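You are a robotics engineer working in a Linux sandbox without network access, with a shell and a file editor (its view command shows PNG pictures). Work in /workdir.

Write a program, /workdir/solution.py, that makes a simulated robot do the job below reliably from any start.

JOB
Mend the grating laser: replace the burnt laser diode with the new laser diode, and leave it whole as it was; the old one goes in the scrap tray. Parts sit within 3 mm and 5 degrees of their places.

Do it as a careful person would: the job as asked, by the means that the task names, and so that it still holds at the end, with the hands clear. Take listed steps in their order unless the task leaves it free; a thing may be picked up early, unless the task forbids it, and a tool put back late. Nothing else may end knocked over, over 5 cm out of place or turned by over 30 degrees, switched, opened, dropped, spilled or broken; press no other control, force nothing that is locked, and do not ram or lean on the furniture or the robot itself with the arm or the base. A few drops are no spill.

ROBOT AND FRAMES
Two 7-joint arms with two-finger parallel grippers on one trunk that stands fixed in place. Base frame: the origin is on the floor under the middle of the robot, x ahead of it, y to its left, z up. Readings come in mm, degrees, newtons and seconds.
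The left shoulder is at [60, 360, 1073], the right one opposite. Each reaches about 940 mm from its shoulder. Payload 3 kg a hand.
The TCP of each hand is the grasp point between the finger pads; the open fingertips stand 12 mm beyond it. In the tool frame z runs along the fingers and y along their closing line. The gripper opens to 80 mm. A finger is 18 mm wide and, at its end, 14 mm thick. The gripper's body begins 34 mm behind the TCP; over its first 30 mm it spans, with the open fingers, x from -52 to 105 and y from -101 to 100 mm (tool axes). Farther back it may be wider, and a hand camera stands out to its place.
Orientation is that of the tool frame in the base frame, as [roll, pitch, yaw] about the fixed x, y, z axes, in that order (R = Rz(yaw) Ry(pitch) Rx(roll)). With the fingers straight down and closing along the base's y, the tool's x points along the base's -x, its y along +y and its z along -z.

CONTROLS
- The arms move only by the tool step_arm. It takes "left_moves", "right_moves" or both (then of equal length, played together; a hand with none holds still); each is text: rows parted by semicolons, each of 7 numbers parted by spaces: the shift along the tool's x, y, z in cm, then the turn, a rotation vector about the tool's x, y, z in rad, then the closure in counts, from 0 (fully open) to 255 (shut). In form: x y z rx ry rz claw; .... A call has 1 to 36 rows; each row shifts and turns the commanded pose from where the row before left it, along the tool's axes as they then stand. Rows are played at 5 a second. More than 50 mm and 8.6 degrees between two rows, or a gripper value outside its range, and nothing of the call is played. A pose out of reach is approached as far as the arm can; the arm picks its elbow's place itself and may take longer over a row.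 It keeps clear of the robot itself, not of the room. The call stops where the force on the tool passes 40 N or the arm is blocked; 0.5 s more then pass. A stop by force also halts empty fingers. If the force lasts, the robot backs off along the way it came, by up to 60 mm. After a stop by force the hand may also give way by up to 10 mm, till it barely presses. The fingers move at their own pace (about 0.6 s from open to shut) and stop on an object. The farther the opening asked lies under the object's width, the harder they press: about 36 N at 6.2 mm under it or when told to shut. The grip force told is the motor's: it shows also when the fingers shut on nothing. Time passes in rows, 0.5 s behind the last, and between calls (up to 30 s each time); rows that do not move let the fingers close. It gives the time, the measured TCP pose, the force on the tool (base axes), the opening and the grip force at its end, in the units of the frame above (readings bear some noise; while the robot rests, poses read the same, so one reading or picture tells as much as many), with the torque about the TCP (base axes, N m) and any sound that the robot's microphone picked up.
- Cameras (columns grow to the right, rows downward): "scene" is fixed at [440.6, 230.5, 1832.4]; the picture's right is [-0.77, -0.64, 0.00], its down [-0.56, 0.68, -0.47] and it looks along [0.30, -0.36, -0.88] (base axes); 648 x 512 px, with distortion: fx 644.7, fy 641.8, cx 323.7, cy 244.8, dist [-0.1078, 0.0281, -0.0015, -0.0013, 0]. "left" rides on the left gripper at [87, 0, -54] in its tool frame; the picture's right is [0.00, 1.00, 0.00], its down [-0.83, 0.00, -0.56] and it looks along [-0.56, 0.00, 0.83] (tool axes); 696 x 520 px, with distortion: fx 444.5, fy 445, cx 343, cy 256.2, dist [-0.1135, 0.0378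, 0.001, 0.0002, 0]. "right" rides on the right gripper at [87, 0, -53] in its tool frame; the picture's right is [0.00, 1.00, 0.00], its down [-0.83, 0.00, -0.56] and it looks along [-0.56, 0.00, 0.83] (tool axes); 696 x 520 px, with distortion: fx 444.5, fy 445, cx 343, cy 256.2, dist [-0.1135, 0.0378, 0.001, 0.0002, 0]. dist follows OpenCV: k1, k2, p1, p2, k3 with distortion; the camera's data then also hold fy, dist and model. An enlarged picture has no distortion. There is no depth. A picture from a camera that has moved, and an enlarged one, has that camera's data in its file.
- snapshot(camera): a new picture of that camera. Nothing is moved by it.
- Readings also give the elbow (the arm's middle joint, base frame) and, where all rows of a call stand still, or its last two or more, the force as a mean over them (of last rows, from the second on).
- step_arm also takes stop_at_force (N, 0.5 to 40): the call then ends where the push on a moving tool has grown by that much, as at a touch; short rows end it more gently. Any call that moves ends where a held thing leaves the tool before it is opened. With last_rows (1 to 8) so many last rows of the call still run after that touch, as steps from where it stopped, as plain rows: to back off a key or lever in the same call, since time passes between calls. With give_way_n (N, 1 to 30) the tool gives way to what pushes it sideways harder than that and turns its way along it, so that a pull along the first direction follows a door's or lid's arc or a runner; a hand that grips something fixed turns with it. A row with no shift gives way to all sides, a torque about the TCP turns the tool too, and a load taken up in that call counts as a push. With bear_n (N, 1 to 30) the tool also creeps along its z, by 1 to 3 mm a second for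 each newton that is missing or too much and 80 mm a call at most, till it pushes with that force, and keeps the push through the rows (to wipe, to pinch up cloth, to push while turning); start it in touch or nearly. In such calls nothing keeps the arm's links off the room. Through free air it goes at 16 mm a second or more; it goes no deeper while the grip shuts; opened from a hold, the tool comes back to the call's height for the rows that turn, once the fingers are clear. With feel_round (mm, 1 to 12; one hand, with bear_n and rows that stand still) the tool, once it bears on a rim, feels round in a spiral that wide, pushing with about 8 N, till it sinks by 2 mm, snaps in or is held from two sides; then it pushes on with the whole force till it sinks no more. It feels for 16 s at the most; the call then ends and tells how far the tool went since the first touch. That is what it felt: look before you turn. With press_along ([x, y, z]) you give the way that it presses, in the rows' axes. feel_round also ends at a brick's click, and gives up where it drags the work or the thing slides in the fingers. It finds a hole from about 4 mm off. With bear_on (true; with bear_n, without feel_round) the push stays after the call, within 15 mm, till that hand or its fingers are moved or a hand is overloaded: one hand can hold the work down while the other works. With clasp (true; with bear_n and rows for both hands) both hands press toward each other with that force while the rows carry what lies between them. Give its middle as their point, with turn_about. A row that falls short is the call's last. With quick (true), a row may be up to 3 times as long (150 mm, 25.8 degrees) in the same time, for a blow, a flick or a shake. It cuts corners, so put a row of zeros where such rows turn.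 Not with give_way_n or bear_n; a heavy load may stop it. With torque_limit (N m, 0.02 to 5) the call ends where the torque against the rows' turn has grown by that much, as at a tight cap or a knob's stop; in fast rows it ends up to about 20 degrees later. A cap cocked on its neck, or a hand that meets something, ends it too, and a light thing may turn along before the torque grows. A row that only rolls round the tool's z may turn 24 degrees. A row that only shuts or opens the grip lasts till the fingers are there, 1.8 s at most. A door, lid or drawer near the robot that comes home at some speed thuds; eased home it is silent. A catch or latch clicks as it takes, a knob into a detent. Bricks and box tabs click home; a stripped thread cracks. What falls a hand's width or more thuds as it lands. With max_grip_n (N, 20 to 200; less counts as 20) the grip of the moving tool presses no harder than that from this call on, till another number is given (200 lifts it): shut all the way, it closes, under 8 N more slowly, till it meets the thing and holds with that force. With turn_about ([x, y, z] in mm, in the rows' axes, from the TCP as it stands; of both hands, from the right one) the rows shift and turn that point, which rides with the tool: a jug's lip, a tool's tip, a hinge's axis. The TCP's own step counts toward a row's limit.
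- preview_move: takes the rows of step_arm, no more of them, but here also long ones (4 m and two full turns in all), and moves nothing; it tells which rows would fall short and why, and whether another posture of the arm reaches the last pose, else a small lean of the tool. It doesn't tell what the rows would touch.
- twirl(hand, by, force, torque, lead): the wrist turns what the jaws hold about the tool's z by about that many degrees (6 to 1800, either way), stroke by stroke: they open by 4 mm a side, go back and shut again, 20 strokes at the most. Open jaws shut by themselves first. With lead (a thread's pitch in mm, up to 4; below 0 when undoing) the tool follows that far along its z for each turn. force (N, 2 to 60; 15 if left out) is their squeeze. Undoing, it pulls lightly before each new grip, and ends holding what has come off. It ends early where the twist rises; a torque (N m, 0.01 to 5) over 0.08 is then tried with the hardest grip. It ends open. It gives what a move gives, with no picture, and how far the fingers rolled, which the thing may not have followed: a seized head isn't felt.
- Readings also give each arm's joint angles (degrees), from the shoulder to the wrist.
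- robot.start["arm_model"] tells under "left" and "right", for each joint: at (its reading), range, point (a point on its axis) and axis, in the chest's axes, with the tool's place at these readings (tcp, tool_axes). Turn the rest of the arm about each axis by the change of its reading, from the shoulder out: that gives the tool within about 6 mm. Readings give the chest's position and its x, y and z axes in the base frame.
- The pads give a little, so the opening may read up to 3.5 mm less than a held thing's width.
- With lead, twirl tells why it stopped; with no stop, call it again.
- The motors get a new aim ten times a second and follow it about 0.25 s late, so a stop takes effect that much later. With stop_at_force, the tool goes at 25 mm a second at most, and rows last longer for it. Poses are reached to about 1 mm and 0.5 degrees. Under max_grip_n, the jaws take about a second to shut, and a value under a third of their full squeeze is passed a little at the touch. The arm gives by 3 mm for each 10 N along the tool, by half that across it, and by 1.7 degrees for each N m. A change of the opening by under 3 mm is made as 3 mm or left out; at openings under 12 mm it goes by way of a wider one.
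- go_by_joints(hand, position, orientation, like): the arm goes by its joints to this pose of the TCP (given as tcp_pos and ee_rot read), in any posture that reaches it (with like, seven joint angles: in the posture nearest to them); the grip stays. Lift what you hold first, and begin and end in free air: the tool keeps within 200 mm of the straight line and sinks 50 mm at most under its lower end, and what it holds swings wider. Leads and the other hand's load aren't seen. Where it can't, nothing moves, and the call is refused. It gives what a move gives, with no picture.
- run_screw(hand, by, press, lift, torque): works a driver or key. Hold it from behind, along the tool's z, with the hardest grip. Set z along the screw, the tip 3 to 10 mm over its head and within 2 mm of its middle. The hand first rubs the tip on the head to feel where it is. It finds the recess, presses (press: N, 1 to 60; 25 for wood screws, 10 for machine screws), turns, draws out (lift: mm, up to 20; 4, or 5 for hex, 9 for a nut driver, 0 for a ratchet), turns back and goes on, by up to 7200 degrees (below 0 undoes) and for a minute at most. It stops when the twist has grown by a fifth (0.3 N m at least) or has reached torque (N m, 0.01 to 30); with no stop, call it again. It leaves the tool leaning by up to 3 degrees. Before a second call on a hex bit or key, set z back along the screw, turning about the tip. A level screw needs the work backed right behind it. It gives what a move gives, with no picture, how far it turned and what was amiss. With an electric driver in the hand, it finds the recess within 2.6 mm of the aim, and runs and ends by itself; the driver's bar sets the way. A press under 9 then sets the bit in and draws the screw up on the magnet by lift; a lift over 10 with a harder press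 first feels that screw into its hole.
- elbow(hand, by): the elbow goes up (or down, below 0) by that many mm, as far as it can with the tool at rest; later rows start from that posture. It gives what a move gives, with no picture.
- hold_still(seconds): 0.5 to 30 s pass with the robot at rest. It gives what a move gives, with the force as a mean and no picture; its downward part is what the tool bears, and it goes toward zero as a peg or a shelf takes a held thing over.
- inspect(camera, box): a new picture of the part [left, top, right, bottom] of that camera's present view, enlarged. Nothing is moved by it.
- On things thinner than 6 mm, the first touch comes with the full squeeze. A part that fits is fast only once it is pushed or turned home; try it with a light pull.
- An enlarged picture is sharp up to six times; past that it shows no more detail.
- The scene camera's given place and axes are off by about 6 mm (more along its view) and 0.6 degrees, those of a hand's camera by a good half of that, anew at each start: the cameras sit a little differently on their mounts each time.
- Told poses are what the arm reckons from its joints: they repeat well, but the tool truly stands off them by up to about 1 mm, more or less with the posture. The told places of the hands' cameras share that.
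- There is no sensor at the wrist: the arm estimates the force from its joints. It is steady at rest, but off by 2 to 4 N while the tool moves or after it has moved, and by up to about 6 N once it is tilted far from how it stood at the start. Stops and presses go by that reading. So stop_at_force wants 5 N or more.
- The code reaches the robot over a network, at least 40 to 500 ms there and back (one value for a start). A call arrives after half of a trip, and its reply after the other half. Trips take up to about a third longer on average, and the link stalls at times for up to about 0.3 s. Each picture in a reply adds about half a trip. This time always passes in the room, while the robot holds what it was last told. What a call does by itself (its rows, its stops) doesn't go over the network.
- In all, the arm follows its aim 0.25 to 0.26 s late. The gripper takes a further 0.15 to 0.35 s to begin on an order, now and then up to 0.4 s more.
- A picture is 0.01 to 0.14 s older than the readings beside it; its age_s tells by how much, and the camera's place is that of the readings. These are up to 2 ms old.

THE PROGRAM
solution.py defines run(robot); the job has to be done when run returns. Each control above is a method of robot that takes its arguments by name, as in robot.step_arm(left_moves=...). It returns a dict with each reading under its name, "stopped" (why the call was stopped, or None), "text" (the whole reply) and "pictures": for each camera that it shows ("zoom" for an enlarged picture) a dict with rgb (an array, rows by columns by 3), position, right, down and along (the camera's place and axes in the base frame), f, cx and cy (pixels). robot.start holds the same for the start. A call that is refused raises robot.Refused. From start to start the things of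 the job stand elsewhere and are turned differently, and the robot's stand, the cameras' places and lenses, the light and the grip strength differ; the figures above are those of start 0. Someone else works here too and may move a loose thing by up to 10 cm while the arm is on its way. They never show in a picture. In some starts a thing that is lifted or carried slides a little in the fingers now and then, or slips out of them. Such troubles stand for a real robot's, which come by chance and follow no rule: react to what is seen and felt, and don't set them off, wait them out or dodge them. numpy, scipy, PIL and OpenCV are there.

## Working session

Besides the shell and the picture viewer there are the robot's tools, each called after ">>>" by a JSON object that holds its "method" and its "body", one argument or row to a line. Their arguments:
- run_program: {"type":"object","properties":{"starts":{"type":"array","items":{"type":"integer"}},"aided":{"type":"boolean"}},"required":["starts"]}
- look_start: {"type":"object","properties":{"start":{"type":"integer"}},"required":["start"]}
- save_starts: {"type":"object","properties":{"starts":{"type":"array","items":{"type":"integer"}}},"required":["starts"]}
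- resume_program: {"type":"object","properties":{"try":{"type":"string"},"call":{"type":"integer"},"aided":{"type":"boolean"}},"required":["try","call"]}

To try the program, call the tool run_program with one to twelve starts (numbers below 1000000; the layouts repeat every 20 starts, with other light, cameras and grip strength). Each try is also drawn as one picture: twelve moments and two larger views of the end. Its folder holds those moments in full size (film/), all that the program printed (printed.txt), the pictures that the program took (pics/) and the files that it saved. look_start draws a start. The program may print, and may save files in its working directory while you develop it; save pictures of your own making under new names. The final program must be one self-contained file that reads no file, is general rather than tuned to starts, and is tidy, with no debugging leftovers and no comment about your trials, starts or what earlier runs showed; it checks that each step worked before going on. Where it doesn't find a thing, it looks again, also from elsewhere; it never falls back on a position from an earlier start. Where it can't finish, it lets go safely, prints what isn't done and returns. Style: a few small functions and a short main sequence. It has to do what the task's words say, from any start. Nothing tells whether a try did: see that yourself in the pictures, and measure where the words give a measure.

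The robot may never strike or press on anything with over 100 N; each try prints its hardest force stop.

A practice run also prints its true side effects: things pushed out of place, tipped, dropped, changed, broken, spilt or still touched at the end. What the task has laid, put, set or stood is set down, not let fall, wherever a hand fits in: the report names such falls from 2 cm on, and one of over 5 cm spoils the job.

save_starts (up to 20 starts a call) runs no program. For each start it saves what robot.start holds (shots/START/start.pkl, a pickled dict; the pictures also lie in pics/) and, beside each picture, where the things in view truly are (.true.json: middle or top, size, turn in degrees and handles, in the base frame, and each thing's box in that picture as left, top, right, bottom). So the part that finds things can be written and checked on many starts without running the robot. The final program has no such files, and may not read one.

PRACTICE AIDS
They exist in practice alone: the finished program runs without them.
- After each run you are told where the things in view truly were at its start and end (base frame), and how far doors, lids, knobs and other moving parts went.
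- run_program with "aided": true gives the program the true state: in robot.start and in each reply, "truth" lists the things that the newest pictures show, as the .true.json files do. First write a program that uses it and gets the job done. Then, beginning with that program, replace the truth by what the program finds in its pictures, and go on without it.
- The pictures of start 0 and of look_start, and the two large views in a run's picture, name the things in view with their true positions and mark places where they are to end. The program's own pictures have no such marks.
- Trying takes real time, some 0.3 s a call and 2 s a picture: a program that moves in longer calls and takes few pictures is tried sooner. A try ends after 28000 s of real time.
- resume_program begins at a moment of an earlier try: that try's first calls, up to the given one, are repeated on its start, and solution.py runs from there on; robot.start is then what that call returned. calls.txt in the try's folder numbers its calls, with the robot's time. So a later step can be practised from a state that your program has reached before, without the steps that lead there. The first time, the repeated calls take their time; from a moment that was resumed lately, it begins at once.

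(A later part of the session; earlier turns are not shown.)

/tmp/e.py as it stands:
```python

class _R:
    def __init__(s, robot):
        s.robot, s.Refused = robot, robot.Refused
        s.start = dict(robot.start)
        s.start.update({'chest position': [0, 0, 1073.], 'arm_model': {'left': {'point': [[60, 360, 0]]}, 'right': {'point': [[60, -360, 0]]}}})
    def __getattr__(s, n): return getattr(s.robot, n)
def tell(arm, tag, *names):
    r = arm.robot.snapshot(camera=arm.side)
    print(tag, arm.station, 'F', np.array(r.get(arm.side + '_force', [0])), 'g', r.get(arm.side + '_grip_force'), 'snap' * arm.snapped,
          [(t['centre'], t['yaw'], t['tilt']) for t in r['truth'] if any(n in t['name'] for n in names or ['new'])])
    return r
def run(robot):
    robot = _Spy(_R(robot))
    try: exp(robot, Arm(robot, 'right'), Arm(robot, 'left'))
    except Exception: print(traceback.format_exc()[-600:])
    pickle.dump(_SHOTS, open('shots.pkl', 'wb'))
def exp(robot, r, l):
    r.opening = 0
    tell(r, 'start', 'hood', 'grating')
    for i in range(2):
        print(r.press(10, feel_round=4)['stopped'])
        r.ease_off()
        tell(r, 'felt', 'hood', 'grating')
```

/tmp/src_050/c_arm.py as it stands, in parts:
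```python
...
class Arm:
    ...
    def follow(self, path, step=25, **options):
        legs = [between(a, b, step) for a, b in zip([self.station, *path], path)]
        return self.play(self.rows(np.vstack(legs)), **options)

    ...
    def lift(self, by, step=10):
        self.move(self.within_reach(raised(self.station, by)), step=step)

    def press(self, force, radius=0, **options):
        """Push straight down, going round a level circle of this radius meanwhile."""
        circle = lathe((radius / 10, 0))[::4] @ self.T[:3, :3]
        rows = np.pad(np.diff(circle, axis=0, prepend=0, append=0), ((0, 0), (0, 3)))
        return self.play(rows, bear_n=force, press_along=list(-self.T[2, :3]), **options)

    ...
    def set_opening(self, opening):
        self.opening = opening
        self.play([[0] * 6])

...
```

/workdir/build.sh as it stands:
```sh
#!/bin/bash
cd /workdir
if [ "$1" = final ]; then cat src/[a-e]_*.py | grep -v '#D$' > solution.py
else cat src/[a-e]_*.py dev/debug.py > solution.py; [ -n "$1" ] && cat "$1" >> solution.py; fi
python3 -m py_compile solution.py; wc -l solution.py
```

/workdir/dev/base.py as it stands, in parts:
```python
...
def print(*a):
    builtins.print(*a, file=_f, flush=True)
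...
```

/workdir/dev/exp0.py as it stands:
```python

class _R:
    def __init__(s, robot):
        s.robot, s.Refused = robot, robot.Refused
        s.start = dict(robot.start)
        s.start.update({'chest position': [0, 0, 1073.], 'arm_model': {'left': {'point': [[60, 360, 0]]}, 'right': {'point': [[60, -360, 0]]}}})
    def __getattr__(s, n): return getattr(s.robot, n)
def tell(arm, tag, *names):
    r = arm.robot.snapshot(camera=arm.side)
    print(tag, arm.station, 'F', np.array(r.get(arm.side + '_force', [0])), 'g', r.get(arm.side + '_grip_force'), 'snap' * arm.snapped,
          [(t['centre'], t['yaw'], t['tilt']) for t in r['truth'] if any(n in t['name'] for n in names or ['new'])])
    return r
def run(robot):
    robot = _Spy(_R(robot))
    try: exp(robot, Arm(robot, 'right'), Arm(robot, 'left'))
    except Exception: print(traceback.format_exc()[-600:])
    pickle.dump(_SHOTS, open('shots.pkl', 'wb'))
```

>>> {"method": "run_program", "body": {
  "starts": [200,201,202,203,204,205,206,207,208,209]
}}

```text
start 200: the program ran to its end; ended at 346 s after 192 calls; force stops 0; side effects: none; picture: runs/050_start200/film.png
truly, at the start (base frame, mm): grating laser middle [753.0, 29.0, 895.0], turned -72.0 degrees; laser hood middle [752.0, 28.0, 932.0], turned -72.0 degrees; new laser diode middle [842.0, 77.0, 878.0], turned 173.0 degrees; ecdl scrap top [635.0, -4.0, 874.0], turned 178.0 degrees; ball driver middle [697.0, 313.0, 881.0], turned 80.0 degrees; diode holder middle [640.0, 118.0, 879.0], turned -90.0 degrees; white lint-free cloth middle [782.0, -198.0, 871.0], its own corners [[665.0, -329.0, 874.0], [904.0, -317.0, 871.0], [894.0, -75.0, 871.0], [655.0, -87.0, 871.0]], 100% lying open; scrap tray middle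 [635.0, -4.0, 881.0], turned 178.0 degrees
truly, at the end (base frame, mm): grating laser middle [753.0, 29.0, 895.0], turned -72.0 degrees; laser hood middle [751.0, 28.0, 932.0], turned -71.0 degrees; new laser diode middle [744.0, 58.0, 925.0], turned -141.0 degrees; burnt laser diode middle [635.0, 1.0, 882.0], turned -8.0 degrees; ecdl scrap top [635.0, -4.0, 874.0], turned 178.0 degrees; scrap tray middle [635.0, -4.0, 881.0], turned 178.0 degrees; white lint-free cloth middle [782.0, -198.0, 871.0], its own corners [[665.0, -329.0, 874.0], [904.0, -317.0, 871.0], [894.0, -75.0, 871.0], [655.0, -87.0, 871.0]], 100% lying open; ball driver middle [697.0, 313.0, 881.0], turned 80.0 degrees
truly, parts that move: top tool cabinet drawer slides from 0 (shut) to 445 (open) mm: 0 at the start, 0 to 0 on the way, 0 at the end; second tool cabinet drawer slides from 0 (shut) to 445 (open) mm: 0 at the start, 0 to 0 on the way, 0 at the end; top optics cabinet drawer slides from 0 (shut) to 445 (open) mm: 0 at the start, 0 to 0 on the way, 0 at the end; third tool cabinet drawer slides from 0 (shut) to 445 (open) mm: 0 at the start, 0 to 0 on the way, 0 at the end
The laser is mended.

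start 201: the program ran to its end; ended at 317 s after 181 calls; force stops 0; side effects: none; picture: runs/050_start201/film.png
truly, at the start (base frame, mm): grating laser middle [744.0, -77.0, 895.0], turned -87.0 degrees; laser hood middle [743.0, -77.0, 932.0], turned -87.0 degrees; new laser diode middle [659.0, -1.0, 878.0], turned 53.0 degrees; ecdl scrap top [577.0, -73.0, 874.0], turned 170.0 degrees; ball driver middle [647.0, 213.0, 881.0], turned 80.0 degrees; diode holder middle [590.0, 18.0, 879.0], turned -90.0 degrees; white lint-free cloth middle [732.0, -298.0, 871.0], its own corners [[615.0, -429.0, 874.0], [854.0, -417.0, 871.0], [844.0, -175.0, 871.0], [605.0, -187.0, 871.0]], 100% lying open; cap middle [970.0, 200.0, 999.0], turned 0.0 degrees; scrap tray middle [577.0, -73.0, 881.0], turned 170.0 degrees; lab bottle middle [970.0, 200.0, 938.0], turned 0.0 degrees; top optics cabinet drawer middle [732.0, 400.0, 744.0], slid to 0.0 (shut 0.0, open 445.0)
truly, at the end (base frame, mm): grating laser middle [744.0, -77.0, 895.0], turned -87.0 degrees; laser hood middle [742.0, -78.0, 932.0], turned -87.0 degrees; new laser diode middle [743.0, -47.0, 924.0], turned -167.0 degrees; burnt laser diode middle [575.0, -68.0, 882.0], turned -5.0 degrees; ecdl scrap top [577.0, -73.0, 874.0], turned 170.0 degrees; scrap tray middle [577.0, -73.0, 881.0], turned 170.0 degrees; white lint-free cloth middle [732.0, -298.0, 871.0], its own corners [[615.0, -429.0, 874.0], [854.0, -417.0, 871.0], [844.0, -175.0, 871.0], [605.0, -187.0, 871.0]], 100% lying open
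truly, parts that move: top optics cabinet drawer slides from 0 (shut) to 445 (open) mm: 0 at the start, 0 to 0 on the way, 0 at the end; top tool cabinet drawer slides from 0 (shut) to 445 (open) mm: 0 at the start, 0 to 0 on the way, 0 at the end; second tool cabinet drawer slides from 0 (shut) to 445 (open) mm: 0 at the start, 0 to 0 on the way, 0 at the end
The laser is mended.

start 202: the program ran to its end; ended at 416 s after 207 calls; force stops 0; side effects: none; picture: runs/050_start202/film.png
truly, at the start (base frame, mm): grating laser middle [765.0, -111.0, 895.0], turned -121.0 degrees; laser hood middle [764.0, -111.0, 932.0], turned -121.0 degrees; new laser diode middle [675.0, -48.0, 878.0], turned -6.0 degrees; ecdl scrap top [591.0, -135.0, 874.0], turned -90.0 degrees; ball driver middle [647.0, 163.0, 881.0], turned 80.0 degrees; diode holder middle [590.0, -32.0, 879.0], turned -90.0 degrees; scrap tray middle [591.0, -135.0, 881.0], turned -90.0 degrees; white lint-free cloth middle [732.0, -348.0, 871.0], its own corners [[615.0, -479.0, 874.0], [854.0, -467.0, 871.0], [844.0, -225.0, 871.0], [605.0, -237.0, 871.0]], 100% lying open
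truly, at the end (base frame, mm): grating laser middle [765.0, -111.0, 895.0], turned -121.0 degrees; laser hood middle [763.0, -111.0, 932.0], turned -121.0 degrees; new laser diode middle [781.0, -85.0, 924.0], turned -23.0 degrees; burnt laser diode middle [596.0, -135.0, 882.0], turned -84.0 degrees; ecdl scrap top [591.0, -135.0, 874.0], turned -90.0 degrees; scrap tray middle [591.0, -135.0, 881.0], turned -90.0 degrees; white lint-free cloth middle [732.0, -348.0, 871.0], its own corners [[615.0, -479.0, 874.0], [854.0, -467.0, 871.0], [844.0, -225.0, 871.0], [605.0, -237.0, 871.0]], 100% lying open
truly, parts that move: top tool cabinet drawer slides from 0 (shut) to 445 (open) mm: 0 at the start, 0 to 0 on the way, 0 at the end; second tool cabinet drawer slides from 0 (shut) to 445 (open) mm: 0 at the start, 0 to 0 on the way, 0 at the end; top optics cabinet drawer slides from 0 (shut) to 445 (open) mm: 0 at the start, 0 to 0 on the way, 0 at the end
scrap_burnt_diode: the burnt diode left the fingers
The laser is mended.

start 203: the program ran to its end; ended at 341 s after 159 calls; force stops 0; side effects: none; picture: runs/050_start203/film.png
truly, at the start (base frame, mm): grating laser middle [777.0, 24.0, 895.0], turned -77.0 degrees; laser hood middle [775.0, 23.0, 932.0], turned -77.0 degrees; new laser diode middle [577.0, 81.0, 878.0], turned -61.0 degrees; ecdl scrap top [641.0, 15.0, 874.0], turned -90.0 degrees; diode holder middle [640.0, 118.0, 879.0], turned -90.0 degrees; ball driver middle [697.0, 313.0, 881.0], turned 80.0 degrees; scrap tray middle [641.0, 15.0, 881.0], turned -90.0 degrees; white lint-free cloth middle [782.0, -198.0, 871.0], its own corners [[665.0, -329.0, 874.0], [904.0, -317.0, 871.0], [894.0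, -75.0, 871.0], [655.0, -87.0, 871.0]], 100% lying open
truly, at the end (base frame, mm): grating laser middle [777.0, 24.0, 895.0], turned -77.0 degrees; laser hood middle [775.0, 24.0, 932.0], turned -77.0 degrees; new laser diode middle [770.0, 53.0, 924.0], turned 49.0 degrees; burnt laser diode middle [646.0, 17.0, 882.0], turned -85.0 degrees; ecdl scrap top [641.0, 15.0, 874.0], turned -90.0 degrees; scrap tray middle [641.0, 15.0, 881.0], turned -90.0 degrees; white lint-free cloth middle [782.0, -198.0, 871.0], its own corners [[665.0, -329.0, 874.0], [904.0, -317.0, 871.0], [894.0, -75.0, 871.0], [655.0, -87.0, 871.0]], 100% lying open; ball driver middle [697.0, 313.0, 881.0], turned 80.0 degrees
truly, parts that move: top tool cabinet drawer slides from 0 (shut) to 445 (open) mm: 0 at the start, 0 to 0 on the way, 0 at the end; second tool cabinet drawer slides from 0 (shut) to 445 (open) mm: 0 at the start, 0 to 0 on the way, 0 at the end
The laser is mended.

start 204: the program ran to its end; ended at 359 s after 188 calls; force stops 0; side effects: none; picture: runs/050_start204/film.png
truly, at the start (base frame, mm): grating laser middle [736.0, -23.0, 895.0], turned -115.0 degrees; laser hood middle [735.0, -22.0, 932.0], turned -115.0 degrees; new laser diode middle [675.0, 95.0, 878.0], turned -52.0 degrees; ecdl scrap top [565.0, -18.0, 874.0], turned -32.0 degrees; ball driver middle [647.0, 263.0, 881.0], turned 80.0 degrees; diode holder middle [590.0, 68.0, 879.0], turned -90.0 degrees; white lint-free cloth middle [732.0, -248.0, 871.0], its own corners [[615.0, -379.0, 874.0], [854.0, -367.0, 871.0], [844.0, -125.0, 871.0], [605.0, -137.0, 871.0]], 100% lying open; scrap tray middle [565.0, -18.0, 881.0], turned -32.0 degrees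; laser leaflet middle [976.0, -191.0, 1003.0], turned -88.0 degrees; top tool cabinet drawer middle [732.0, -190.0, 744.0], slid to 0.0 (shut 0.0, open 445.0); cap middle [970.0, 250.0, 999.0], turned 0.0 degrees
truly, at the end (base frame, mm): grating laser middle [736.0, -23.0, 895.0], turned -115.0 degrees; laser hood middle [735.0, -22.0, 932.0], turned -115.0 degrees; new laser diode middle [749.0, 4.0, 924.0], turned 103.0 degrees; burnt laser diode middle [565.0, -11.0, 882.0], turned 154.0 degrees; ecdl scrap top [565.0, -18.0, 874.0], turned -32.0 degrees; scrap tray middle [565.0, -18.0, 881.0], turned -32.0 degrees; white lint-free cloth middle [732.0, -248.0, 871.0], its own corners [[615.0, -379.0, 874.0], [854.0, -367.0, 871.0], [844.0, -125.0, 871.0], [605.0, -137.0, 871.0]], 100% lying open
truly, parts that move: top tool cabinet drawer slides from 0 (shut) to 445 (open) mm: 0 at the start, 0 to 0 on the way, 0 at the end; second tool cabinet drawer slides from 0 (shut) to 445 (open) mm: 0 at the start, 0 to 0 on the way, 0 at the end; top optics cabinet drawer slides from 0 (shut) to 445 (open) mm: 0 at the start, 0 to 0 on the way, 0 at the end; third tool cabinet drawer slides from 0 (shut) to 445 (open) mm: 0 at the start, 0 to 0 on the way, 0 at the end
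The laser is mended.

start 205: the program ran to its end; ended at 367 s after 174 calls; force stops 0; side effects: none; picture: runs/050_start205/film.png
truly, at the start (base frame, mm): grating laser middle [741.0, -136.0, 895.0], turned -79.0 degrees; laser hood middle [739.0, -137.0, 932.0], turned -79.0 degrees; new laser diode middle [670.0, -4.0, 878.0], turned 98.0 degrees; ecdl scrap top [611.0, -111.0, 874.0], turned 2.0 degrees; ball driver middle [647.0, 163.0, 881.0], turned 80.0 degrees; white lint-free cloth middle [732.0, -348.0, 871.0], its own corners [[615.0, -479.0, 874.0], [854.0, -467.0, 871.0], [844.0, -225.0, 871.0], [605.0, -237.0, 871.0]], 100% lying open; diode holder middle [618.0, -34.0, 879.0], turned -80.0 degrees; scrap tray middle [611.0, -111.0, 881.0], turned 2.0 degrees
truly, at the end (base frame, mm): grating laser middle [741.0, -136.0, 895.0], turned -79.0 degrees; laser hood middle [739.0, -137.0, 932.0], turned -79.0 degrees; new laser diode middle [735.0, -107.0, 924.0], turned -151.0 degrees; burnt laser diode middle [608.0, -111.0, 882.0], turned -40.0 degrees; ecdl scrap top [611.0, -111.0, 874.0], turned 2.0 degrees; white lint-free cloth middle [732.0, -348.0, 871.0], its own corners [[615.0, -479.0, 874.0], [854.0, -467.0, 871.0], [844.0, -225.0, 871.0], [605.0, -237.0, 871.0]], 100% lying open; scrap tray middle [611.0, -111.0, 881.0], turned 2.0 degrees
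truly, parts that move: top tool cabinet drawer slides from 0 (shut) to 445 (open) mm: 0 at the start, 0 to 0 on the way, 0 at the end; second tool cabinet drawer slides from 0 (shut) to 445 (open) mm: 0 at the start, 0 to 0 on the way, 0 at the end; top optics cabinet drawer slides from 0 (shut) to 445 (open) mm: 0 at the start, 0 to 0 on the way, 0 at the end; third tool cabinet drawer slides from 0 (shut) to 445 (open) mm: 0 at the start, 0 to 0 on the way, 0 at the end
The laser is mended.

start 206: the program ran to its end; ended at 323 s after 186 calls; force stops 0; side effects: none; picture: runs/050_start206/film.png
truly, at the start (base frame, mm): grating laser middle [776.0, -84.0, 895.0], turned -95.0 degrees; laser hood middle [774.0, -84.0, 932.0], turned -95.0 degrees; new laser diode middle [797.0, 20.0, 878.0], turned 91.0 degrees; ecdl scrap top [624.0, -74.0, 874.0], turned 52.0 degrees; white lint-free cloth middle [732.0, -298.0, 871.0], its own corners [[615.0, -429.0, 874.0], [854.0, -417.0, 871.0], [844.0, -175.0, 871.0], [605.0, -187.0, 871.0]], 100% lying open; ball driver middle [647.0, 213.0, 881.0], turned 80.0 degrees; scrap tray middle [624.0, -74.0, 881.0], turned 52.0 degrees; diode holder middle [590.0, 18.0, 879.0], turned -90.0 degrees; cap middle [970.0, 200.0, 999.0], turned 0.0 degrees; top tool cabinet drawer middle [732.0, -240.0, 744.0], slid to 0.0 (shut 0.0, open 445.0)
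truly, at the end (base frame, mm): grating laser middle [776.0, -84.0, 895.0], turned -95.0 degrees; laser hood middle [774.0, -84.0, 932.0], turned -95.0 degrees; new laser diode middle [778.0, -54.0, 924.0], turned 140.0 degrees; burnt laser diode middle [630.0, -75.0, 882.0], turned -123.0 degrees; ecdl scrap top [624.0, -74.0, 874.0], turned 52.0 degrees; white lint-free cloth middle [732.0, -298.0, 871.0], its own corners [[615.0, -429.0, 874.0], [854.0, -417.0, 871.0], [844.0, -175.0, 871.0], [605.0, -187.0, 871.0]], 100% lying open; scrap tray middle [624.0, -74.0, 881.0], turned 52.0 degrees
truly, parts that move: top tool cabinet drawer slides from 0 (shut) to 445 (open) mm: 0 at the start, 0 to 0 on the way, 0 at the end; second tool cabinet drawer slides from 0 (shut) to 445 (open) mm: 0 at the start, 0 to 0 on the way, 0 at the end; top optics cabinet drawer slides from 0 (shut) to 445 (open) mm: 0 at the start, 0 to 0 on the way, 0 at the end; third tool cabinet drawer slides from 0 (shut) to 445 (open) mm: 0 at the start, 0 to 0 on the way, 0 at the end
The laser is mended.

start 207: the program ran to its end; ended at 376 s after 211 calls; force stops 0; side effects: none; picture: runs/050_start207/film.png
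truly, at the start (base frame, mm): grating laser middle [799.0, -126.0, 895.0], turned -86.0 degrees; laser hood middle [797.0, -126.0, 932.0], turned -86.0 degrees; new laser diode middle [892.0, -66.0, 878.0], turned 29.0 degrees; ecdl scrap top [660.0, -131.0, 874.0], turned 92.0 degrees; scrap tray middle [660.0, -131.0, 881.0], turned 92.0 degrees; ball driver middle [747.0, 163.0, 881.0], turned 80.0 degrees; diode holder middle [690.0, -32.0, 879.0], turned -90.0 degrees; white lint-free cloth middle [832.0, -348.0, 871.0], its own corners [[715.0, -479.0, 874.0], [954.0, -467.0, 871.0], [944.0, -225.0, 871.0], [705.0, -237.0, 871.0]], 100% lying open
truly, at the end (base frame, mm): grating laser middle [799.0, -126.0, 895.0], turned -86.0 degrees; laser hood middle [797.0, -127.0, 932.0], turned -86.0 degrees; new laser diode middle [797.0, -96.0, 924.0], turned -165.0 degrees; burnt laser diode middle [665.0, -138.0, 882.0], turned 86.0 degrees; ecdl scrap top [660.0, -131.0, 874.0], turned 92.0 degrees; scrap tray middle [660.0, -131.0, 881.0], turned 92.0 degrees; white lint-free cloth middle [832.0, -348.0, 871.0], its own corners [[715.0, -479.0, 874.0], [954.0, -467.0, 871.0], [944.0, -225.0, 871.0], [705.0, -237.0, 871.0]], 100% lying open
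truly, parts that move: top tool cabinet drawer slides from 0 (shut) to 445 (open) mm: 0 at the start, 0 to 0 on the way, 0 at the end; second tool cabinet drawer slides from 0 (shut) to 445 (open) mm: 0 at the start, 0 to 0 on the way, 0 at the end
fit_new_diode: the new diode is out of reach
The laser is mended.

start 208: the program ran to its end; ended at 305 s after 182 calls; force stops 0; side effects: none; picture: runs/050_start208/film.png
truly, at the start (base frame, mm): grating laser middle [758.0, 10.0, 895.0], turned -92.0 degrees; laser hood middle [757.0, 10.0, 932.0], turned -92.0 degrees; new laser diode middle [768.0, 155.0, 878.0], turned 73.0 degrees; ecdl scrap top [641.0, 15.0, 874.0], turned -90.0 degrees; white lint-free cloth middle [782.0, -198.0, 871.0], its own corners [[665.0, -329.0, 874.0], [904.0, -317.0, 871.0], [894.0, -75.0, 871.0], [655.0, -87.0, 871.0]], 100% lying open; ball driver middle [697.0, 313.0, 881.0], turned 80.0 degrees; diode holder middle [640.0, 118.0, 879.0], turned -90.0 degrees; scrap tray middle [641.0, 15.0, 881.0], turned -90.0 degrees
truly, at the end (base frame, mm): grating laser middle [758.0, 10.0, 895.0], turned -92.0 degrees; laser hood middle [756.0, 9.0, 932.0], turned -92.0 degrees; new laser diode middle [759.0, 40.0, 924.0], turned 66.0 degrees; burnt laser diode middle [640.0, 15.0, 882.0], turned 47.0 degrees; ecdl scrap top [641.0, 15.0, 874.0], turned -90.0 degrees; scrap tray middle [641.0, 15.0, 881.0], turned -90.0 degrees; white lint-free cloth middle [782.0, -198.0, 871.0], its own corners [[665.0, -329.0, 874.0], [904.0, -317.0, 871.0], [894.0, -75.0, 871.0], [655.0, -87.0, 871.0]], 100% lying open; ball driver middle [697.0, 313.0, 881.0], turned 80.0 degrees
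truly, parts that move: top tool cabinet drawer slides from 0 (shut) to 445 (open) mm: 0 at the start, 0 to 0 on the way, 0 at the end; second tool cabinet drawer slides from 0 (shut) to 445 (open) mm: 0 at the start, 0 to 0 on the way, 0 at the end; top optics cabinet drawer slides from 0 (shut) to 445 (open) mm: 0 at the start, 0 to 0 on the way, 0 at the end; second optics cabinet drawer slides from 0 (shut) to 445 (open) mm: 0 at the start, 0 to 0 on the way, 0 at the end; third tool cabinet drawer slides from 0 (shut) to 445 (open) mm: 0 at the start, 0 to 0 on the way, 0 at the end
The laser is mended.

start 209: the program ran to its end; ended at 314 s after 183 calls; force stops 0; side effects: none; picture: runs/050_start209/film.png
truly, at the start (base frame, mm): grating laser middle [775.0, 12.0, 895.0], turned -94.0 degrees; laser hood middle [774.0, 12.0, 932.0], turned -94.0 degrees; new laser diode middle [700.0, 155.0, 878.0], turned 37.0 degrees; ecdl scrap top [621.0, -12.0, 874.0], turned -165.0 degrees; diode holder middle [590.0, 118.0, 879.0], turned -90.0 degrees; white lint-free cloth middle [732.0, -198.0, 871.0], its own corners [[615.0, -329.0, 874.0], [854.0, -317.0, 871.0], [844.0, -75.0, 871.0], [605.0, -87.0, 871.0]], 100% lying open; ball driver middle [647.0, 313.0, 881.0], turned 80.0 degrees; scrap tray middle [621.0, -12.0, 881.0], turned -165.0 degrees; laser leaflet middle [962.0, -71.0, 1003.0], turned -91.0 degrees; top tool cabinet drawer middle [732.0, -140.0, 744.0], slid to 0.0 (shut 0.0, open 445.0)
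truly, at the end (base frame, mm): grating laser middle [775.0, 12.0, 895.0], turned -94.0 degrees; laser hood middle [774.0, 12.0, 932.0], turned -94.0 degrees; new laser diode middle [777.0, 42.0, 924.0], turned 137.0 degrees; burnt laser diode middle [625.0, -12.0, 882.0], turned 153.0 degrees; ecdl scrap top [621.0, -12.0, 874.0], turned -165.0 degrees; white lint-free cloth middle [732.0, -198.0, 871.0], its own corners [[615.0, -329.0, 874.0], [854.0, -317.0, 871.0], [844.0, -75.0, 871.0], [605.0, -87.0, 871.0]], 100% lying open; scrap tray middle [621.0, -12.0, 881.0], turned -165.0 degrees; ball driver middle [647.0, 313.0, 881.0], turned 80.0 degrees
truly, parts that move: top tool cabinet drawer slides from 0 (shut) to 445 (open) mm: 0 at the start, 0 to 0 on the way, 0 at the end; second tool cabinet drawer slides from 0 (shut) to 445 (open) mm: 0 at the start, 0 to 0 on the way, 0 at the end; top optics cabinet drawer slides from 0 (shut) to 445 (open) mm: 0 at the start, 0 to 0 on the way, 0 at the end; second optics cabinet drawer slides from 0 (shut) to 445 (open) mm: 0 at the start, 0 to 0 on the way, 0 at the end; third tool cabinet drawer slides from 0 (shut) to 445 (open) mm: 0 at the start, 0 to 0 on the way, 0 at the end
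The laser is mended.
```

```bash
cd /workdir; for s in 200 201 202 203 204 205 206 207 208 209; do echo "$s snaps: $(grep -ci snap runs/050_start$s/calls.txt) heard: $(grep -o 'heard[^;]*' runs/050_start$s/calls.txt | tr '\n' '|' | cut -c1-200)"; done; sed -n '120,170p' runs/050_start200/calls.txt | cut -c1-170; cat runs/050_start200/printed.txt | tail -5; ls runs/050_start200
```

```text
200 snaps: 33 heard: 
201 snaps: 32 heard: 
202 snaps: 37 heard: 
203 snaps: 29 heard: 
204 snaps: 32 heard: 
205 snaps: 32 heard: 
206 snaps: 32 heard: 
207 snaps: 37 heard: 
208 snaps: 32 heard: 
209 snaps: 32 heard: 
120 208.0 s snapshot
121 208.2 s inspect
122 211.9 s step_arm
123 212.1 s snapshot
124 212.3 s inspect
125 215.9 s step_arm
126 218.7 s step_arm
127 219.9 s step_arm
128 221.9 s step_arm
129 222.2 s preview_move
130 222.4 s preview_move
131 223.6 s step_arm
132 229.6 s step_arm
133 233.0 s step_arm
134 238.3 s step_arm
135 238.4 s snapshot
136 239.1 s inspect
137 240.1 s preview_move
138 240.2 s preview_move
139 241.6 s step_arm
140 243.0 s step_arm
141 245.6 s step_arm
142 246.9 s step_arm
143 248.2 s step_arm
144 249.5 s step_arm
145 250.8 s step_arm
146 252.4 s step_arm
147 257.7 s step_arm
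148 257.8 s snapshot
149 258.0 s inspect
150 259.6 s snapshot
151 262.2 s step_arm
152 263.9 s step_arm
153 281.2 s step_arm
154 283.6 s step_arm
155 286.0 s step_arm
156 288.6 s step_arm
157 289.8 s step_arm
158 291.8 s step_arm
159 291.9 s snapshot
160 292.8 s inspect
161 296.6 s step_arm
162 302.1 s step_arm
163 302.3 s snapshot
164 302.8 s inspect
165 303.5 s snapshot
166 304.2 s inspect
167 305.1 s preview_move
168 305.3 s preview_move
169 305.4 s preview_move
170 305.6 s preview_move
The laser is mended.
calls.txt
film
film.png
pics
printed.txt
solution.py
```

View /workdir/runs/050_start200/film.png

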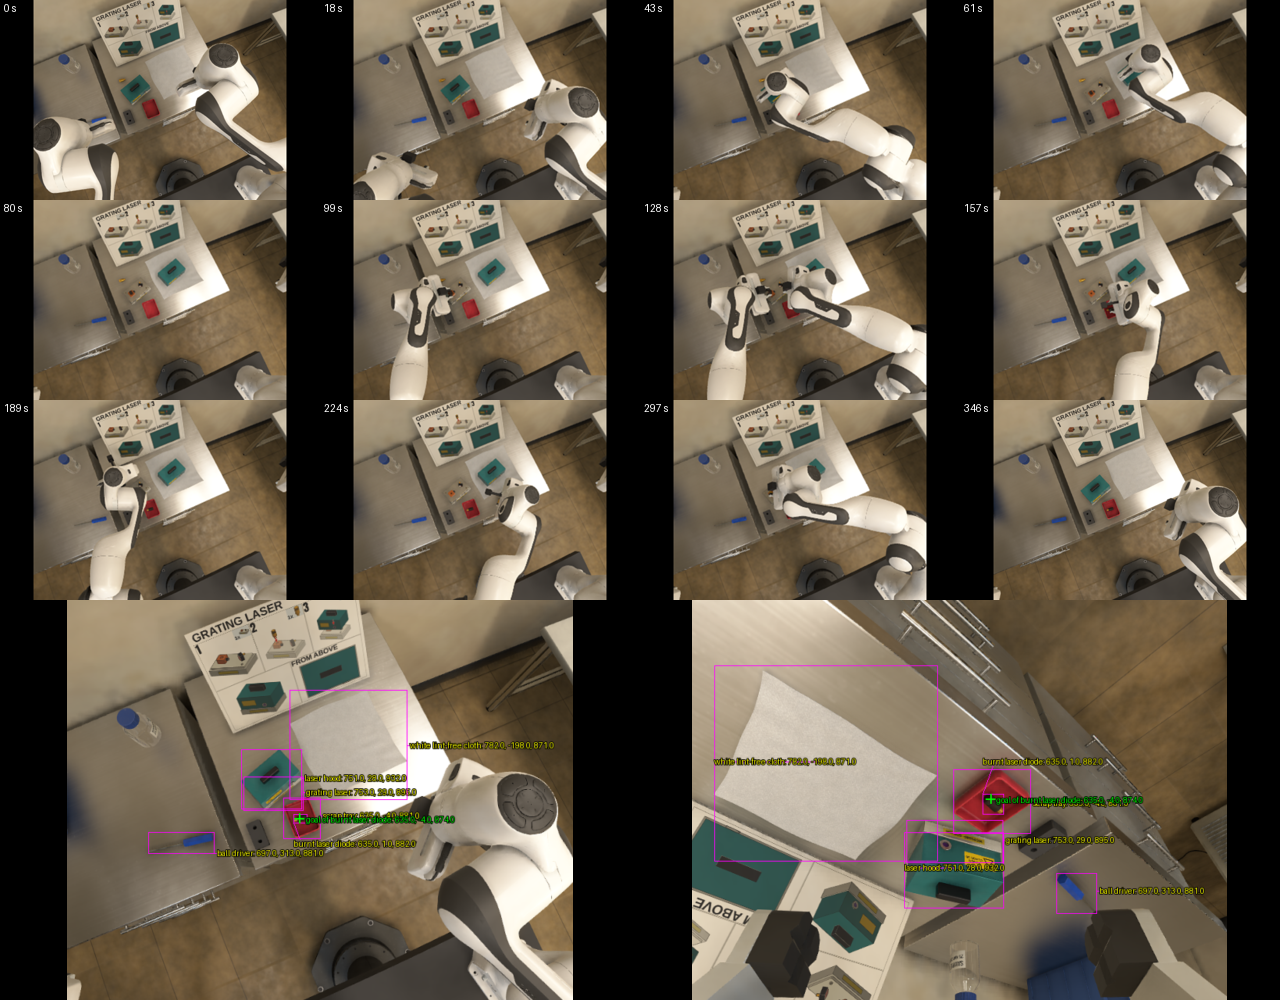

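```bash
cd /workdir && cat > /tmp/e1.py <<'EOF'

def exp(robot, r, l):
    arm = min((r, l), key=lambda a: a.station[2])
    arm.opening = 0
    print(robot.start.get('text', '')[-700:])
    tell(arm, 'start')
    for f, rad in ((24, 0), (2, 0), (24, 0), (24, 1.5), (30, 0), (2, 0)):
        rep = arm.press(f, rad)
        print(f, rad, re.findall('heard.*', rep['text']))
        tell(arm, 'after')
    arm.set_opening(24); arm.lift(45)
    tell(arm, 'released')
EOF
cat dev/exp0.py /tmp/e1.py > /tmp/e.py; ./build.sh /tmp/e.py
```

```text
1341 solution.py
```

>>> {"method": "resume_program", "body": {
  "try": "050_start200",
  "call": 154,
  "aided": true
}}

```text
start 200: the program ran to its end; ended at 303 s after 16 calls; force stops 0; side effects: none; picture: runs/051_start200/film.png
truly, at the start (base frame, mm): grating laser middle [753.0, 29.0, 895.0], turned -72.0 degrees; laser hood middle [752.0, 28.0, 932.0], turned -72.0 degrees; new laser diode middle [842.0, 77.0, 878.0], turned 173.0 degrees; ecdl scrap top [635.0, -4.0, 874.0], turned 178.0 degrees; ball driver middle [697.0, 313.0, 881.0], turned 80.0 degrees; diode holder middle [640.0, 118.0, 879.0], turned -90.0 degrees; white lint-free cloth middle [782.0, -198.0, 871.0], its own corners [[665.0, -329.0, 874.0], [904.0, -317.0, 871.0], [894.0, -75.0, 871.0], [655.0, -87.0, 871.0]], 100% lying open; scrap tray middle [635.0, -4.0, 881.0], turned 178.0 degrees
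truly, at the end (base frame, mm): grating laser middle [753.0, 29.0, 895.0], turned -72.0 degrees; laser hood middle [768.0, -181.0, 909.0], turned -72.0 degrees; new laser diode middle [744.0, 58.0, 925.0], turned -141.0 degrees; ecdl scrap top [635.0, -4.0, 874.0], turned 178.0 degrees; scrap tray middle [635.0, -4.0, 881.0], turned 178.0 degrees; diode holder middle [640.0, 118.0, 879.0], turned -90.0 degrees; ball driver middle [697.0, 313.0, 881.0], turned 80.0 degrees; white lint-free cloth middle [782.0, -198.0, 870.0], its own corners [[665.0, -329.0, 874.0], [904.0, -317.0, 871.0], [894.0, -75.0, 871.0], [655.0, -87.0, 871.0]], 100% lying open; top tool cabinet drawer middle [782.0, -140.0, 744.0], slid to 0.0 (shut 0.0, open 445.0); laser leaflet middle [1028.0, -130.0, 1003.0], turned -89.0 degrees; cap middle [1020.0, 300.0, 999.0], turned 0.0 degrees; lab bottle middle [1020.0, 300.0, 938.0], turned 0.0 degrees; second tool cabinet drawer middle [782.0, -140.0, 609.0], slid to 0.0 (shut 0.0, open 445.0)
truly, parts that move: top tool cabinet drawer slides from 0 (shut) to 445 (open) mm: 0 at the start, 0 to 0 on the way, 0 at the end; second tool cabinet drawer slides from 0 (shut) to 445 (open) mm: 0 at the start, 0 to 0 on the way, 0 at the end; top optics cabinet drawer slides from 0 (shut) to 445 (open) mm: 0 at the start, 0 to 0 on the way, 0 at the end; third tool cabinet drawer slides from 0 (shut) to 445 (open) mm: 0 at the start, 0 to 0 on the way, 0 at the end
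12, -0.04, -0.12]
left_wrist_torque: [-0.05, 0.08, -0.01]
left_grip_width: 79.6
left_grip_force: 0.0
left_joint angles: [32.7, -22.0, -46.8, 117.5, -15.9, 78.2, -38.9]
left_elbow: [37.0, 446.1, 1387.0]
right_tcp_pos: [740.5, 48.9, 934.3]
right_ee_rot: [179.1, 43.9, -108.7]
right_force: [1.7, -1.7, 2.2]
right_mean force: [1.57, -1.42, 2.74]
right_wrist_torque: [-0.37, 0.08, 0.03]
right_grip_width: 15.0
right_grip_force: 31.4
right_joint angles: [0.0, 48.6, 36.7, 88.7, 20.1, 21.4, -69.5]
right_elbow: [340.8, -311.0, 1233.0]
right joints allow a turn about the tool's z of: [210.0, -180.0]
chest position: [-0.1, -0.2, 1073.0]
chest axes: [[1.0, 0.0, 0.0], [0.0, 1.0, 0.0001], [0.0, -0.0001, 1.0]]
start [740.5  48.9 934.3  71.3  43.9   0.9] F [0] g None  [([743.0, 58.0, 927.0], -141.0, 2)]
24 0 ['heard: snap']
after [740.9  49.6 931.1  71.9  44.6   0.1] F [0] g None snap [([743.0, 58.0, 925.0], -141.0, 4)]
2 0 []
after [741.   49.7 931.2  71.5  44.    0.6] F [0] g None snap [([744.0, 58.0, 925.0], -141.0, 4)]
24 0 []
after [740.9  49.6 931.1  71.9  44.5   0.1] F [0] g None snap [([743.0, 58.0, 925.0], -141.0, 4)]
24 1.5 []
after [740.9  49.6 931.1  71.9  44.5   0.1] F [0] g None snap [([743.0, 58.0, 925.0], -141.0, 4)]
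30 0 []
after [740.8  49.6 931.1  71.9  44.6   0. ] F [0] g None snap [([743.0, 58.0, 925.0], -141.0, 3)]
2 0 []
after [741.   49.7 931.2  71.5  43.9   0.6] F [0] g None snap [([744.0, 58.0, 925.0], -141.0, 4)]
released [740.5  50.3 976.5  71.   43.9   1.3] F [0] g None snap [([744.0, 58.0, 925.0], -141.0, 4)]
```

```bash
cd /workdir && cp /tmp/final_050.py solution.py; for d in runs/03[0-9]_* runs/04[0-9]_*; do [ -f $d/debug.txt ] || continue; grep -q 'STEP close' $d/debug.txt || continue; echo "$(basename $d) $(sed -n '/STEP fit_new/,/STEP close/p' $d/debug.txt | grep -E 'sink|felt|pushed|thumb' | sed -E 's/^\[[0-9]+\] //; s/sink new diode //; s/\[[^]]*\]//g; s/ +/ /g' | tr '\n' ' ' | cut -c1-110) | $(sed -n '/STEP fit_new/,/STEP close/p' $d/debug.txt | grep 'look.*new diode' | tail -1 | grep -o 'ty.*')"; done | cut -c1-170
```

```text
030_start62 short 8.3  felt  pushed True   | tyaw 137.0 tilt 1 shot036
032_start109 short 7.6  felt  pushed True   | tyaw 101.0 tilt 4 shot042
032_start111 short 6.0  pushed False  pushed False  pushed False   | tyaw 140.0 tilt 3 shot035
032_start112 short 7.9  felt  pushed False  pushed True   | tyaw -147.0 tilt 2 shot036
032_start114 short 6.5  pushed True   | tyaw 81.0 tilt 0 shot036
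032_start115 short 5.8  pushed True   | tyaw 93.0 tilt 2 shot036
032_start116 short 7.5  pushed True   | tyaw 94.0 tilt 2 shot032
032_start117 short 5.6  pushed True   | tyaw 114.0 tilt 3 shot042
032_start119 short 7.4  pushed True   | tyaw -9.0 tilt 3 shot043
032_start122 short 6.3  pushed True   | tyaw 121.0 tilt 0 shot034
032_start138 short 10.4  felt  pushed False  pushed False  pushed True   | tyaw 127.0 tilt 3 shot037
042_start110 short 7.7  felt  pushed 24 0 False  pushed 24 1.5 False  thumb short 2.0  pushed 30 0 True   | tyaw 72.0 tilt 1 shot039
042_start111 short 8.2  felt  pushed 24 0 True   | tyaw 152.0 tilt 2 shot035
042_start112 short 7.9  felt  pushed 24 0 False  pushed 24 1.5 False  thumb short 1.6  pushed 30 0 True   | tyaw -148.0 tilt 0 shot037
042_start113 short 7.3  pushed 24 0 False  pushed 24 1.5 True   | tyaw 70.0 tilt 0 shot038
042_start117 short 9.0  felt  pushed 24 0 True   | tyaw 117.0 tilt 1 shot037
042_start119 short 9.8  felt  pushed 24 0 True   | tyaw 38.0 tilt 0 shot038
042_start138 short 9.6  felt  pushed 24 0 True   | tyaw 110.0 tilt 0 shot037
042_start47 short 9.6  felt  pushed 24 0 False  pushed 24 1.5 False  thumb short 2.2  pushed 30 0 True   | tyaw -132.0 tilt 0 shot040
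042_start54 short 7.2  pushed 24 0 True   | tyaw 64.0 tilt 2 shot034
042_start56 short 7.3  pushed 24 0 False  pushed 24 1.5 True   | tyaw -103.0 tilt 0 shot033
043_start113  | tyaw -104.0 tilt 178 shot026
044_start113  | tyaw -97.0 tilt 178 shot030
046_start113 short 7.7  felt  pushed 24 0 False  pushed 24 1.5 False  thumb short 2.8  pushed 30 0 True   | tyaw 99.0 tilt 1 shot026
047_start120 short 7.0  pushed 24 0 True   | tyaw -179.0 tilt 4 shot038
047_start121 short 6.8  pushed 24 0 True   | tyaw -172.0 tilt 1 shot034
047_start123 short 7.7  felt  pushed 24 0 False  pushed 24 1.5 True   | tyaw 49.0 tilt 1 shot030
047_start124 short 9.5  felt  pushed 24 0 False  pushed 24 1.5 False  thumb short 1.7  pushed 18 0 False  pushed 25 0 False | tyaw -38.0 tilt 1 shot044
047_start125 short 7.7  felt  pushed 24 0 True   | tyaw -140.0 tilt 1 shot039
047_start126 short 9.8  felt  pushed 24 0 True   | tyaw 44.0 tilt 1 shot037
047_start127 short 9.8  felt  pushed 24 0 True   | tyaw 75.0 tilt 0 shot037
047_start128 short 8.2  felt  pushed 24 0 False  pushed 24 1.5 False  thumb short 2.1  pushed 18 0 False  pushed 25 0 False | tyaw 20.0 tilt 0 shot046
047_start129 short 9.2  felt  pushed 24 0 False  pushed 24 1.5 False  thumb short 1.7  pushed 18 0 False  pushed 25 0 False | tyaw 77.0 tilt 0 shot039
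047_start131 short 7.3  pushed 24 0 True   | tyaw 131.0 tilt 1 shot034
047_start142 short 10.3  felt  pushed 24 0 False  pushed 24 1.5 True   | tyaw 114.0 tilt 1 shot049
049_start134 short 5.7  pushed 24 0 True   | tyaw -171.0 tilt 1 shot035
049_start135 short 5.7  pushed 24 0 True   | tyaw -146.0 tilt 1 shot035
049_start136 short 8.1  felt  pushed 24 0 False  pushed 24 1.5 True   | tyaw 110.0 tilt 3 shot032
049_start137 short 8.8  felt  pushed 24 0 False  pushed 24 1.5 False  thumb short -2.0  pushed 18 0 False  pushed 25 0 Fals | tyaw 93.0 tilt 0 shot041
049_start139 short 6.3  pushed 24 0 True   | tyaw 115.0 tilt 1 shot035
049_start144 short 5.4  pushed 24 0 True   | tyaw -11.0 tilt 1 shot038
049_start146 short 7.7  felt  pushed 24 0 True   | tyaw 98.0 tilt 2 shot036
049_start148 short 6.7  pushed 24 0 True   | tyaw 79.0 tilt 0 shot039
049_start149 short 7.9  felt  pushed 24 0 False  pushed 24 1.5 False  thumb short 2.4  pushed 18 0 False  pushed 25 0 False | tyaw 116.0 tilt 0 shot043
049_start150 short 9.8  felt  pushed 24 0 True   | tyaw 38.0 tilt 2 shot038
049_start158 short 7.4  pushed 24 0 True   | tyaw 111.0 tilt 0 shot037
```

```bash
cd /workdir && cat dev/debug.py; ls runs/051_start200/pics | head -30; cat runs/051_start200/pics/*true.json 2>/dev/null | head -c 1500
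```

```text
# ================= dev only
import pickle, traceback, time
np.set_printoptions(precision=1, suppress=True, linewidth=220)
_LOG, _TRUTH, _SHOTS, _N = [], {}, [], [0]
_out = open('debug.txt', 'w')
_NAMES = {'hood': 'laser hood', 'laser': 'grating laser', 'scrap tray': 'scrap tray', 'diode holder': 'diode holder', 'new diode': 'new laser diode', 'burnt diode': 'burnt laser diode'}
def show(T):
    return f'{T[:3, 3]} yaw {np.degrees(np.arctan2(-T[0, 1], T[1, 1])):.1f} z {np.round(T[:3, 2], 3).tolist()}'
def note(*a, shot=None):
    extra = ''
    if shot:
        pic, thing, T = shot
        t = _TRUTH.get(_NAMES[thing.name])
        if t and T is not None:
            mid = {'hood': [0, 0, 38.5], 'laser': [0, 0, 25], 'scrap tray': [0, 0, 11], 'diode holder': [0, 0, 9]}.get(thing.name, [0, 0, -5])
            extra = f'  ERR {apply(T, mid) - t["centre"]} tyaw {t["yaw"]} tilt {t["tilt"]}'
        im = np.clip(pic.rgb[:, :, ::-1] * 1.2, 0, 255).astype(np.uint8).copy()
        if T is not None:
            for c, own, n in outline(pic, thing.model, T):
                for q in pic.project(apply(T, own)): cv2.circle(im, tuple(np.round(q).astype(int)), 1, (0, 255, 0), -1)
        name = f'shot{len(_SHOTS):03d}'
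        cv2.putText(im, ' '.join(map(str, a))[:44], (5, 510), 0, .8, (255, 255, 0), 2)
        cv2.imwrite(name + '.jpg', im); extra += ' ' + name
        _SHOTS.append(dict(call=_N[0], data=pic.data, white=pic.white, offset=pic.offset, name=thing.name, T=T, truth=t, note=str(a)))
    print(f'[{_N[0]}]', *a, extra, file=_out, flush=True)
_init = Picture.__init__
def _keep(self, data, white=None, offset=(0, 0, 0)):
    _init(self, data, white, offset); self.data, self.offset = data, offset
Picture.__init__ = _keep
class _Spy:
    def __init__(s, robot): s.robot, s.start, s.Refused = robot, robot.start, robot.Refused
    def __getattr__(s, name):
        def call(**k):
            r = getattr(s.robot, name)(**k); _N[0] += 1
            for x in r.get('truth') or []: _TRUTH[x['name']] = x
            if name == 'step_arm':
                h = 'left' if 'left_moves' in k else 'right'
                more = [x for x in r['text'].split('\n') if x.startswith('heard')]
                print(f'    <{_N[0]}> {h[0]} t {r["t"]} n {k[h + "_moves"].count(";") + 1}', np.array(r[h + '_tcp_pos']), np.array(r[h + '_ee_rot']), 'F', np.array(r[h + '_force']), 'w', r[h + '_grip_width'], 'J', np.round(r[h + '_joint angles']).astype(int),
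                      {a: b for a, b in k.items() if 'moves' not in a and a != 'press_along'} or '', r['stopped'] or '', *more, file=_out, flush=True)
            if name == 'preview_move' and 'every row is in reach' not in r['text']: note('PREVIEW', r['text'][:400])
            return r
        return call
_run = run
def run(robot):
    try: _run(_Spy(robot))
    except Exception as e:
        print(traceback.format_exc(), file=_out, flush=True); print('CRASH', repr(e)[:200])
    finally: pickle.dump(_SHOTS, open('shots.pkl', 'wb'))
188_right.json
188_right.png
190_right.json
190_right.png
192_right.json
192_right.png
194_right.json
194_right.png
196_right.json
196_right.png
199_right.json
199_right.png
201_right.json
201_right.png
204_right.json
204_right.png
```

```bash
cd /workdir && cat > /tmp/e1.py <<'EOF'

def exp(robot, r, l):
    arm = min((r, l), key=lambda a: a.station[2])
    arm.opening = 0
    tell(arm, 'start')
    arm.follow([arm.station + np.array([.8, 1.6, 0, 0, 2, 0])], 1)
    tell(arm, 'shifted')
    for f, rad in ((12, 0), (18, 0), (24, 0), (24, 1.5), (2, 0)):
        rep = arm.press(f, rad)
        print(f, rad, re.findall('heard.*', rep['text']))
        tell(arm, 'after')
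    arm.set_opening(24); arm.lift(45)
    tell(arm, 'released')
EOF
cat dev/exp0.py /tmp/e1.py > /tmp/e.py; ./build.sh /tmp/e.py
```

```text
1342 solution.py
```

>>> {"method": "resume_program", "body": {
  "try": "050_start200",
  "call": 154,
  "aided": true
}}

```text
start 200: the program ran to its end; ended at 301 s after 16 calls; force stops 0; side effects: none; picture: runs/052_start200/film.png
truly, at the start (base frame, mm): grating laser middle [753.0, 29.0, 895.0], turned -72.0 degrees; laser hood middle [752.0, 28.0, 932.0], turned -72.0 degrees; new laser diode middle [842.0, 77.0, 878.0], turned 173.0 degrees; ecdl scrap top [635.0, -4.0, 874.0], turned 178.0 degrees; ball driver middle [697.0, 313.0, 881.0], turned 80.0 degrees; diode holder middle [640.0, 118.0, 879.0], turned -90.0 degrees; white lint-free cloth middle [782.0, -198.0, 871.0], its own corners [[665.0, -329.0, 874.0], [904.0, -317.0, 871.0], [894.0, -75.0, 871.0], [655.0, -87.0, 871.0]], 100% lying open; scrap tray middle [635.0, -4.0, 881.0], turned 178.0 degrees
truly, at the end (base frame, mm): grating laser middle [753.0, 29.0, 895.0], turned -72.0 degrees; laser hood middle [768.0, -181.0, 909.0], turned -72.0 degrees; new laser diode middle [744.0, 58.0, 927.0], turned -141.0 degrees; burnt laser diode middle [635.0, 1.0, 882.0], turned -8.0 degrees; ecdl scrap top [635.0, -4.0, 874.0], turned 178.0 degrees; diode holder middle [640.0, 118.0, 879.0], turned -90.0 degrees; scrap tray middle [635.0, -4.0, 881.0], turned 178.0 degrees; ball driver middle [697.0, 313.0, 881.0], turned 80.0 degrees; white lint-free cloth middle [782.0, -198.0, 870.0], its own corners [[665.0, -329.0, 874.0], [904.0, -317.0, 871.0], [894.0, -75.0, 871.0], [655.0, -87.0, 871.0]], 100% lying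 open; top tool cabinet drawer middle [782.0, -140.0, 744.0], slid to 0.0 (shut 0.0, open 445.0); laser leaflet middle [1028.0, -130.0, 1003.0], turned -89.0 degrees; cap middle [1020.0, 300.0, 999.0], turned 0.0 degrees; lab bottle middle [1020.0, 300.0, 938.0], turned 0.0 degrees; second tool cabinet drawer middle [782.0, -140.0, 609.0], slid to 0.0 (shut 0.0, open 445.0)
truly, parts that move: top tool cabinet drawer slides from 0 (shut) to 445 (open) mm: 0 at the start, 0 to 0 on the way, 0 at the end; second tool cabinet drawer slides from 0 (shut) to 445 (open) mm: 0 at the start, 0 to 0 on the way, 0 at the end
start [740.5  48.9 934.3  71.3  43.9   0.9] F [0] g None  [([743.0, 58.0, 927.0], -141.0, 2)]
shifted [740.9  49.3 934.2  70.9  45.5   1.2] F [0] g None  [([743.0, 58.0, 928.0], -141.0, 3)]
12 0 []
after [740.9  49.8 934.1  71.1  46.    0.9] F [0] g None  [([744.0, 58.0, 928.0], -141.0, 3)]
18 0 []
after [741.1  50.  934.   71.3  46.2   0.7] F [0] g None  [([744.0, 58.0, 928.0], -141.0, 4)]
24 0 []
after [741.2  50.3 933.7  71.5  46.5   0.5] F [0] g None  [([744.0, 58.0, 927.0], -141.0, 5)]
24 1.5 []
after [741.5  50.5 933.1  71.4  46.7   0.4] F [0] g None  [([744.0, 58.0, 927.0], -141.0, 5)]
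2 0 []
after [741.7  50.6 933.2  70.9  46.1   1. ] F [0] g None  [([744.0, 58.0, 927.0], -141.0, 6)]
released [741.2  52.3 977.7  70.9  46.1   1. ] F [0] g None  [([744.0, 58.0, 927.0], -141.0, 4)]
```

```bash
cd /workdir && cat > /tmp/e1.py <<'EOF'

def exp(robot, r, l):
    arm = min((r, l), key=lambda a: a.station[2])
    arm.opening = 0
    arm.follow([arm.station + np.array([.5, 1.0, 0, 0, 0.7, 0])], 1)
    tell(arm, 'shifted')
    for f, rad in ((24, 0), (24, 1.5), (30, 1), (2, 0)):
        rep = arm.press(f, rad)
        print(f, rad, re.findall('heard.*', rep['text']))
        tell(arm, 'after')
    arm.set_opening(24); arm.lift(45)
    tell(arm, 'released')
EOF
cat dev/exp0.py /tmp/e1.py > /tmp/e.py; ./build.sh /tmp/e.py
```

```text
1341 solution.py
```

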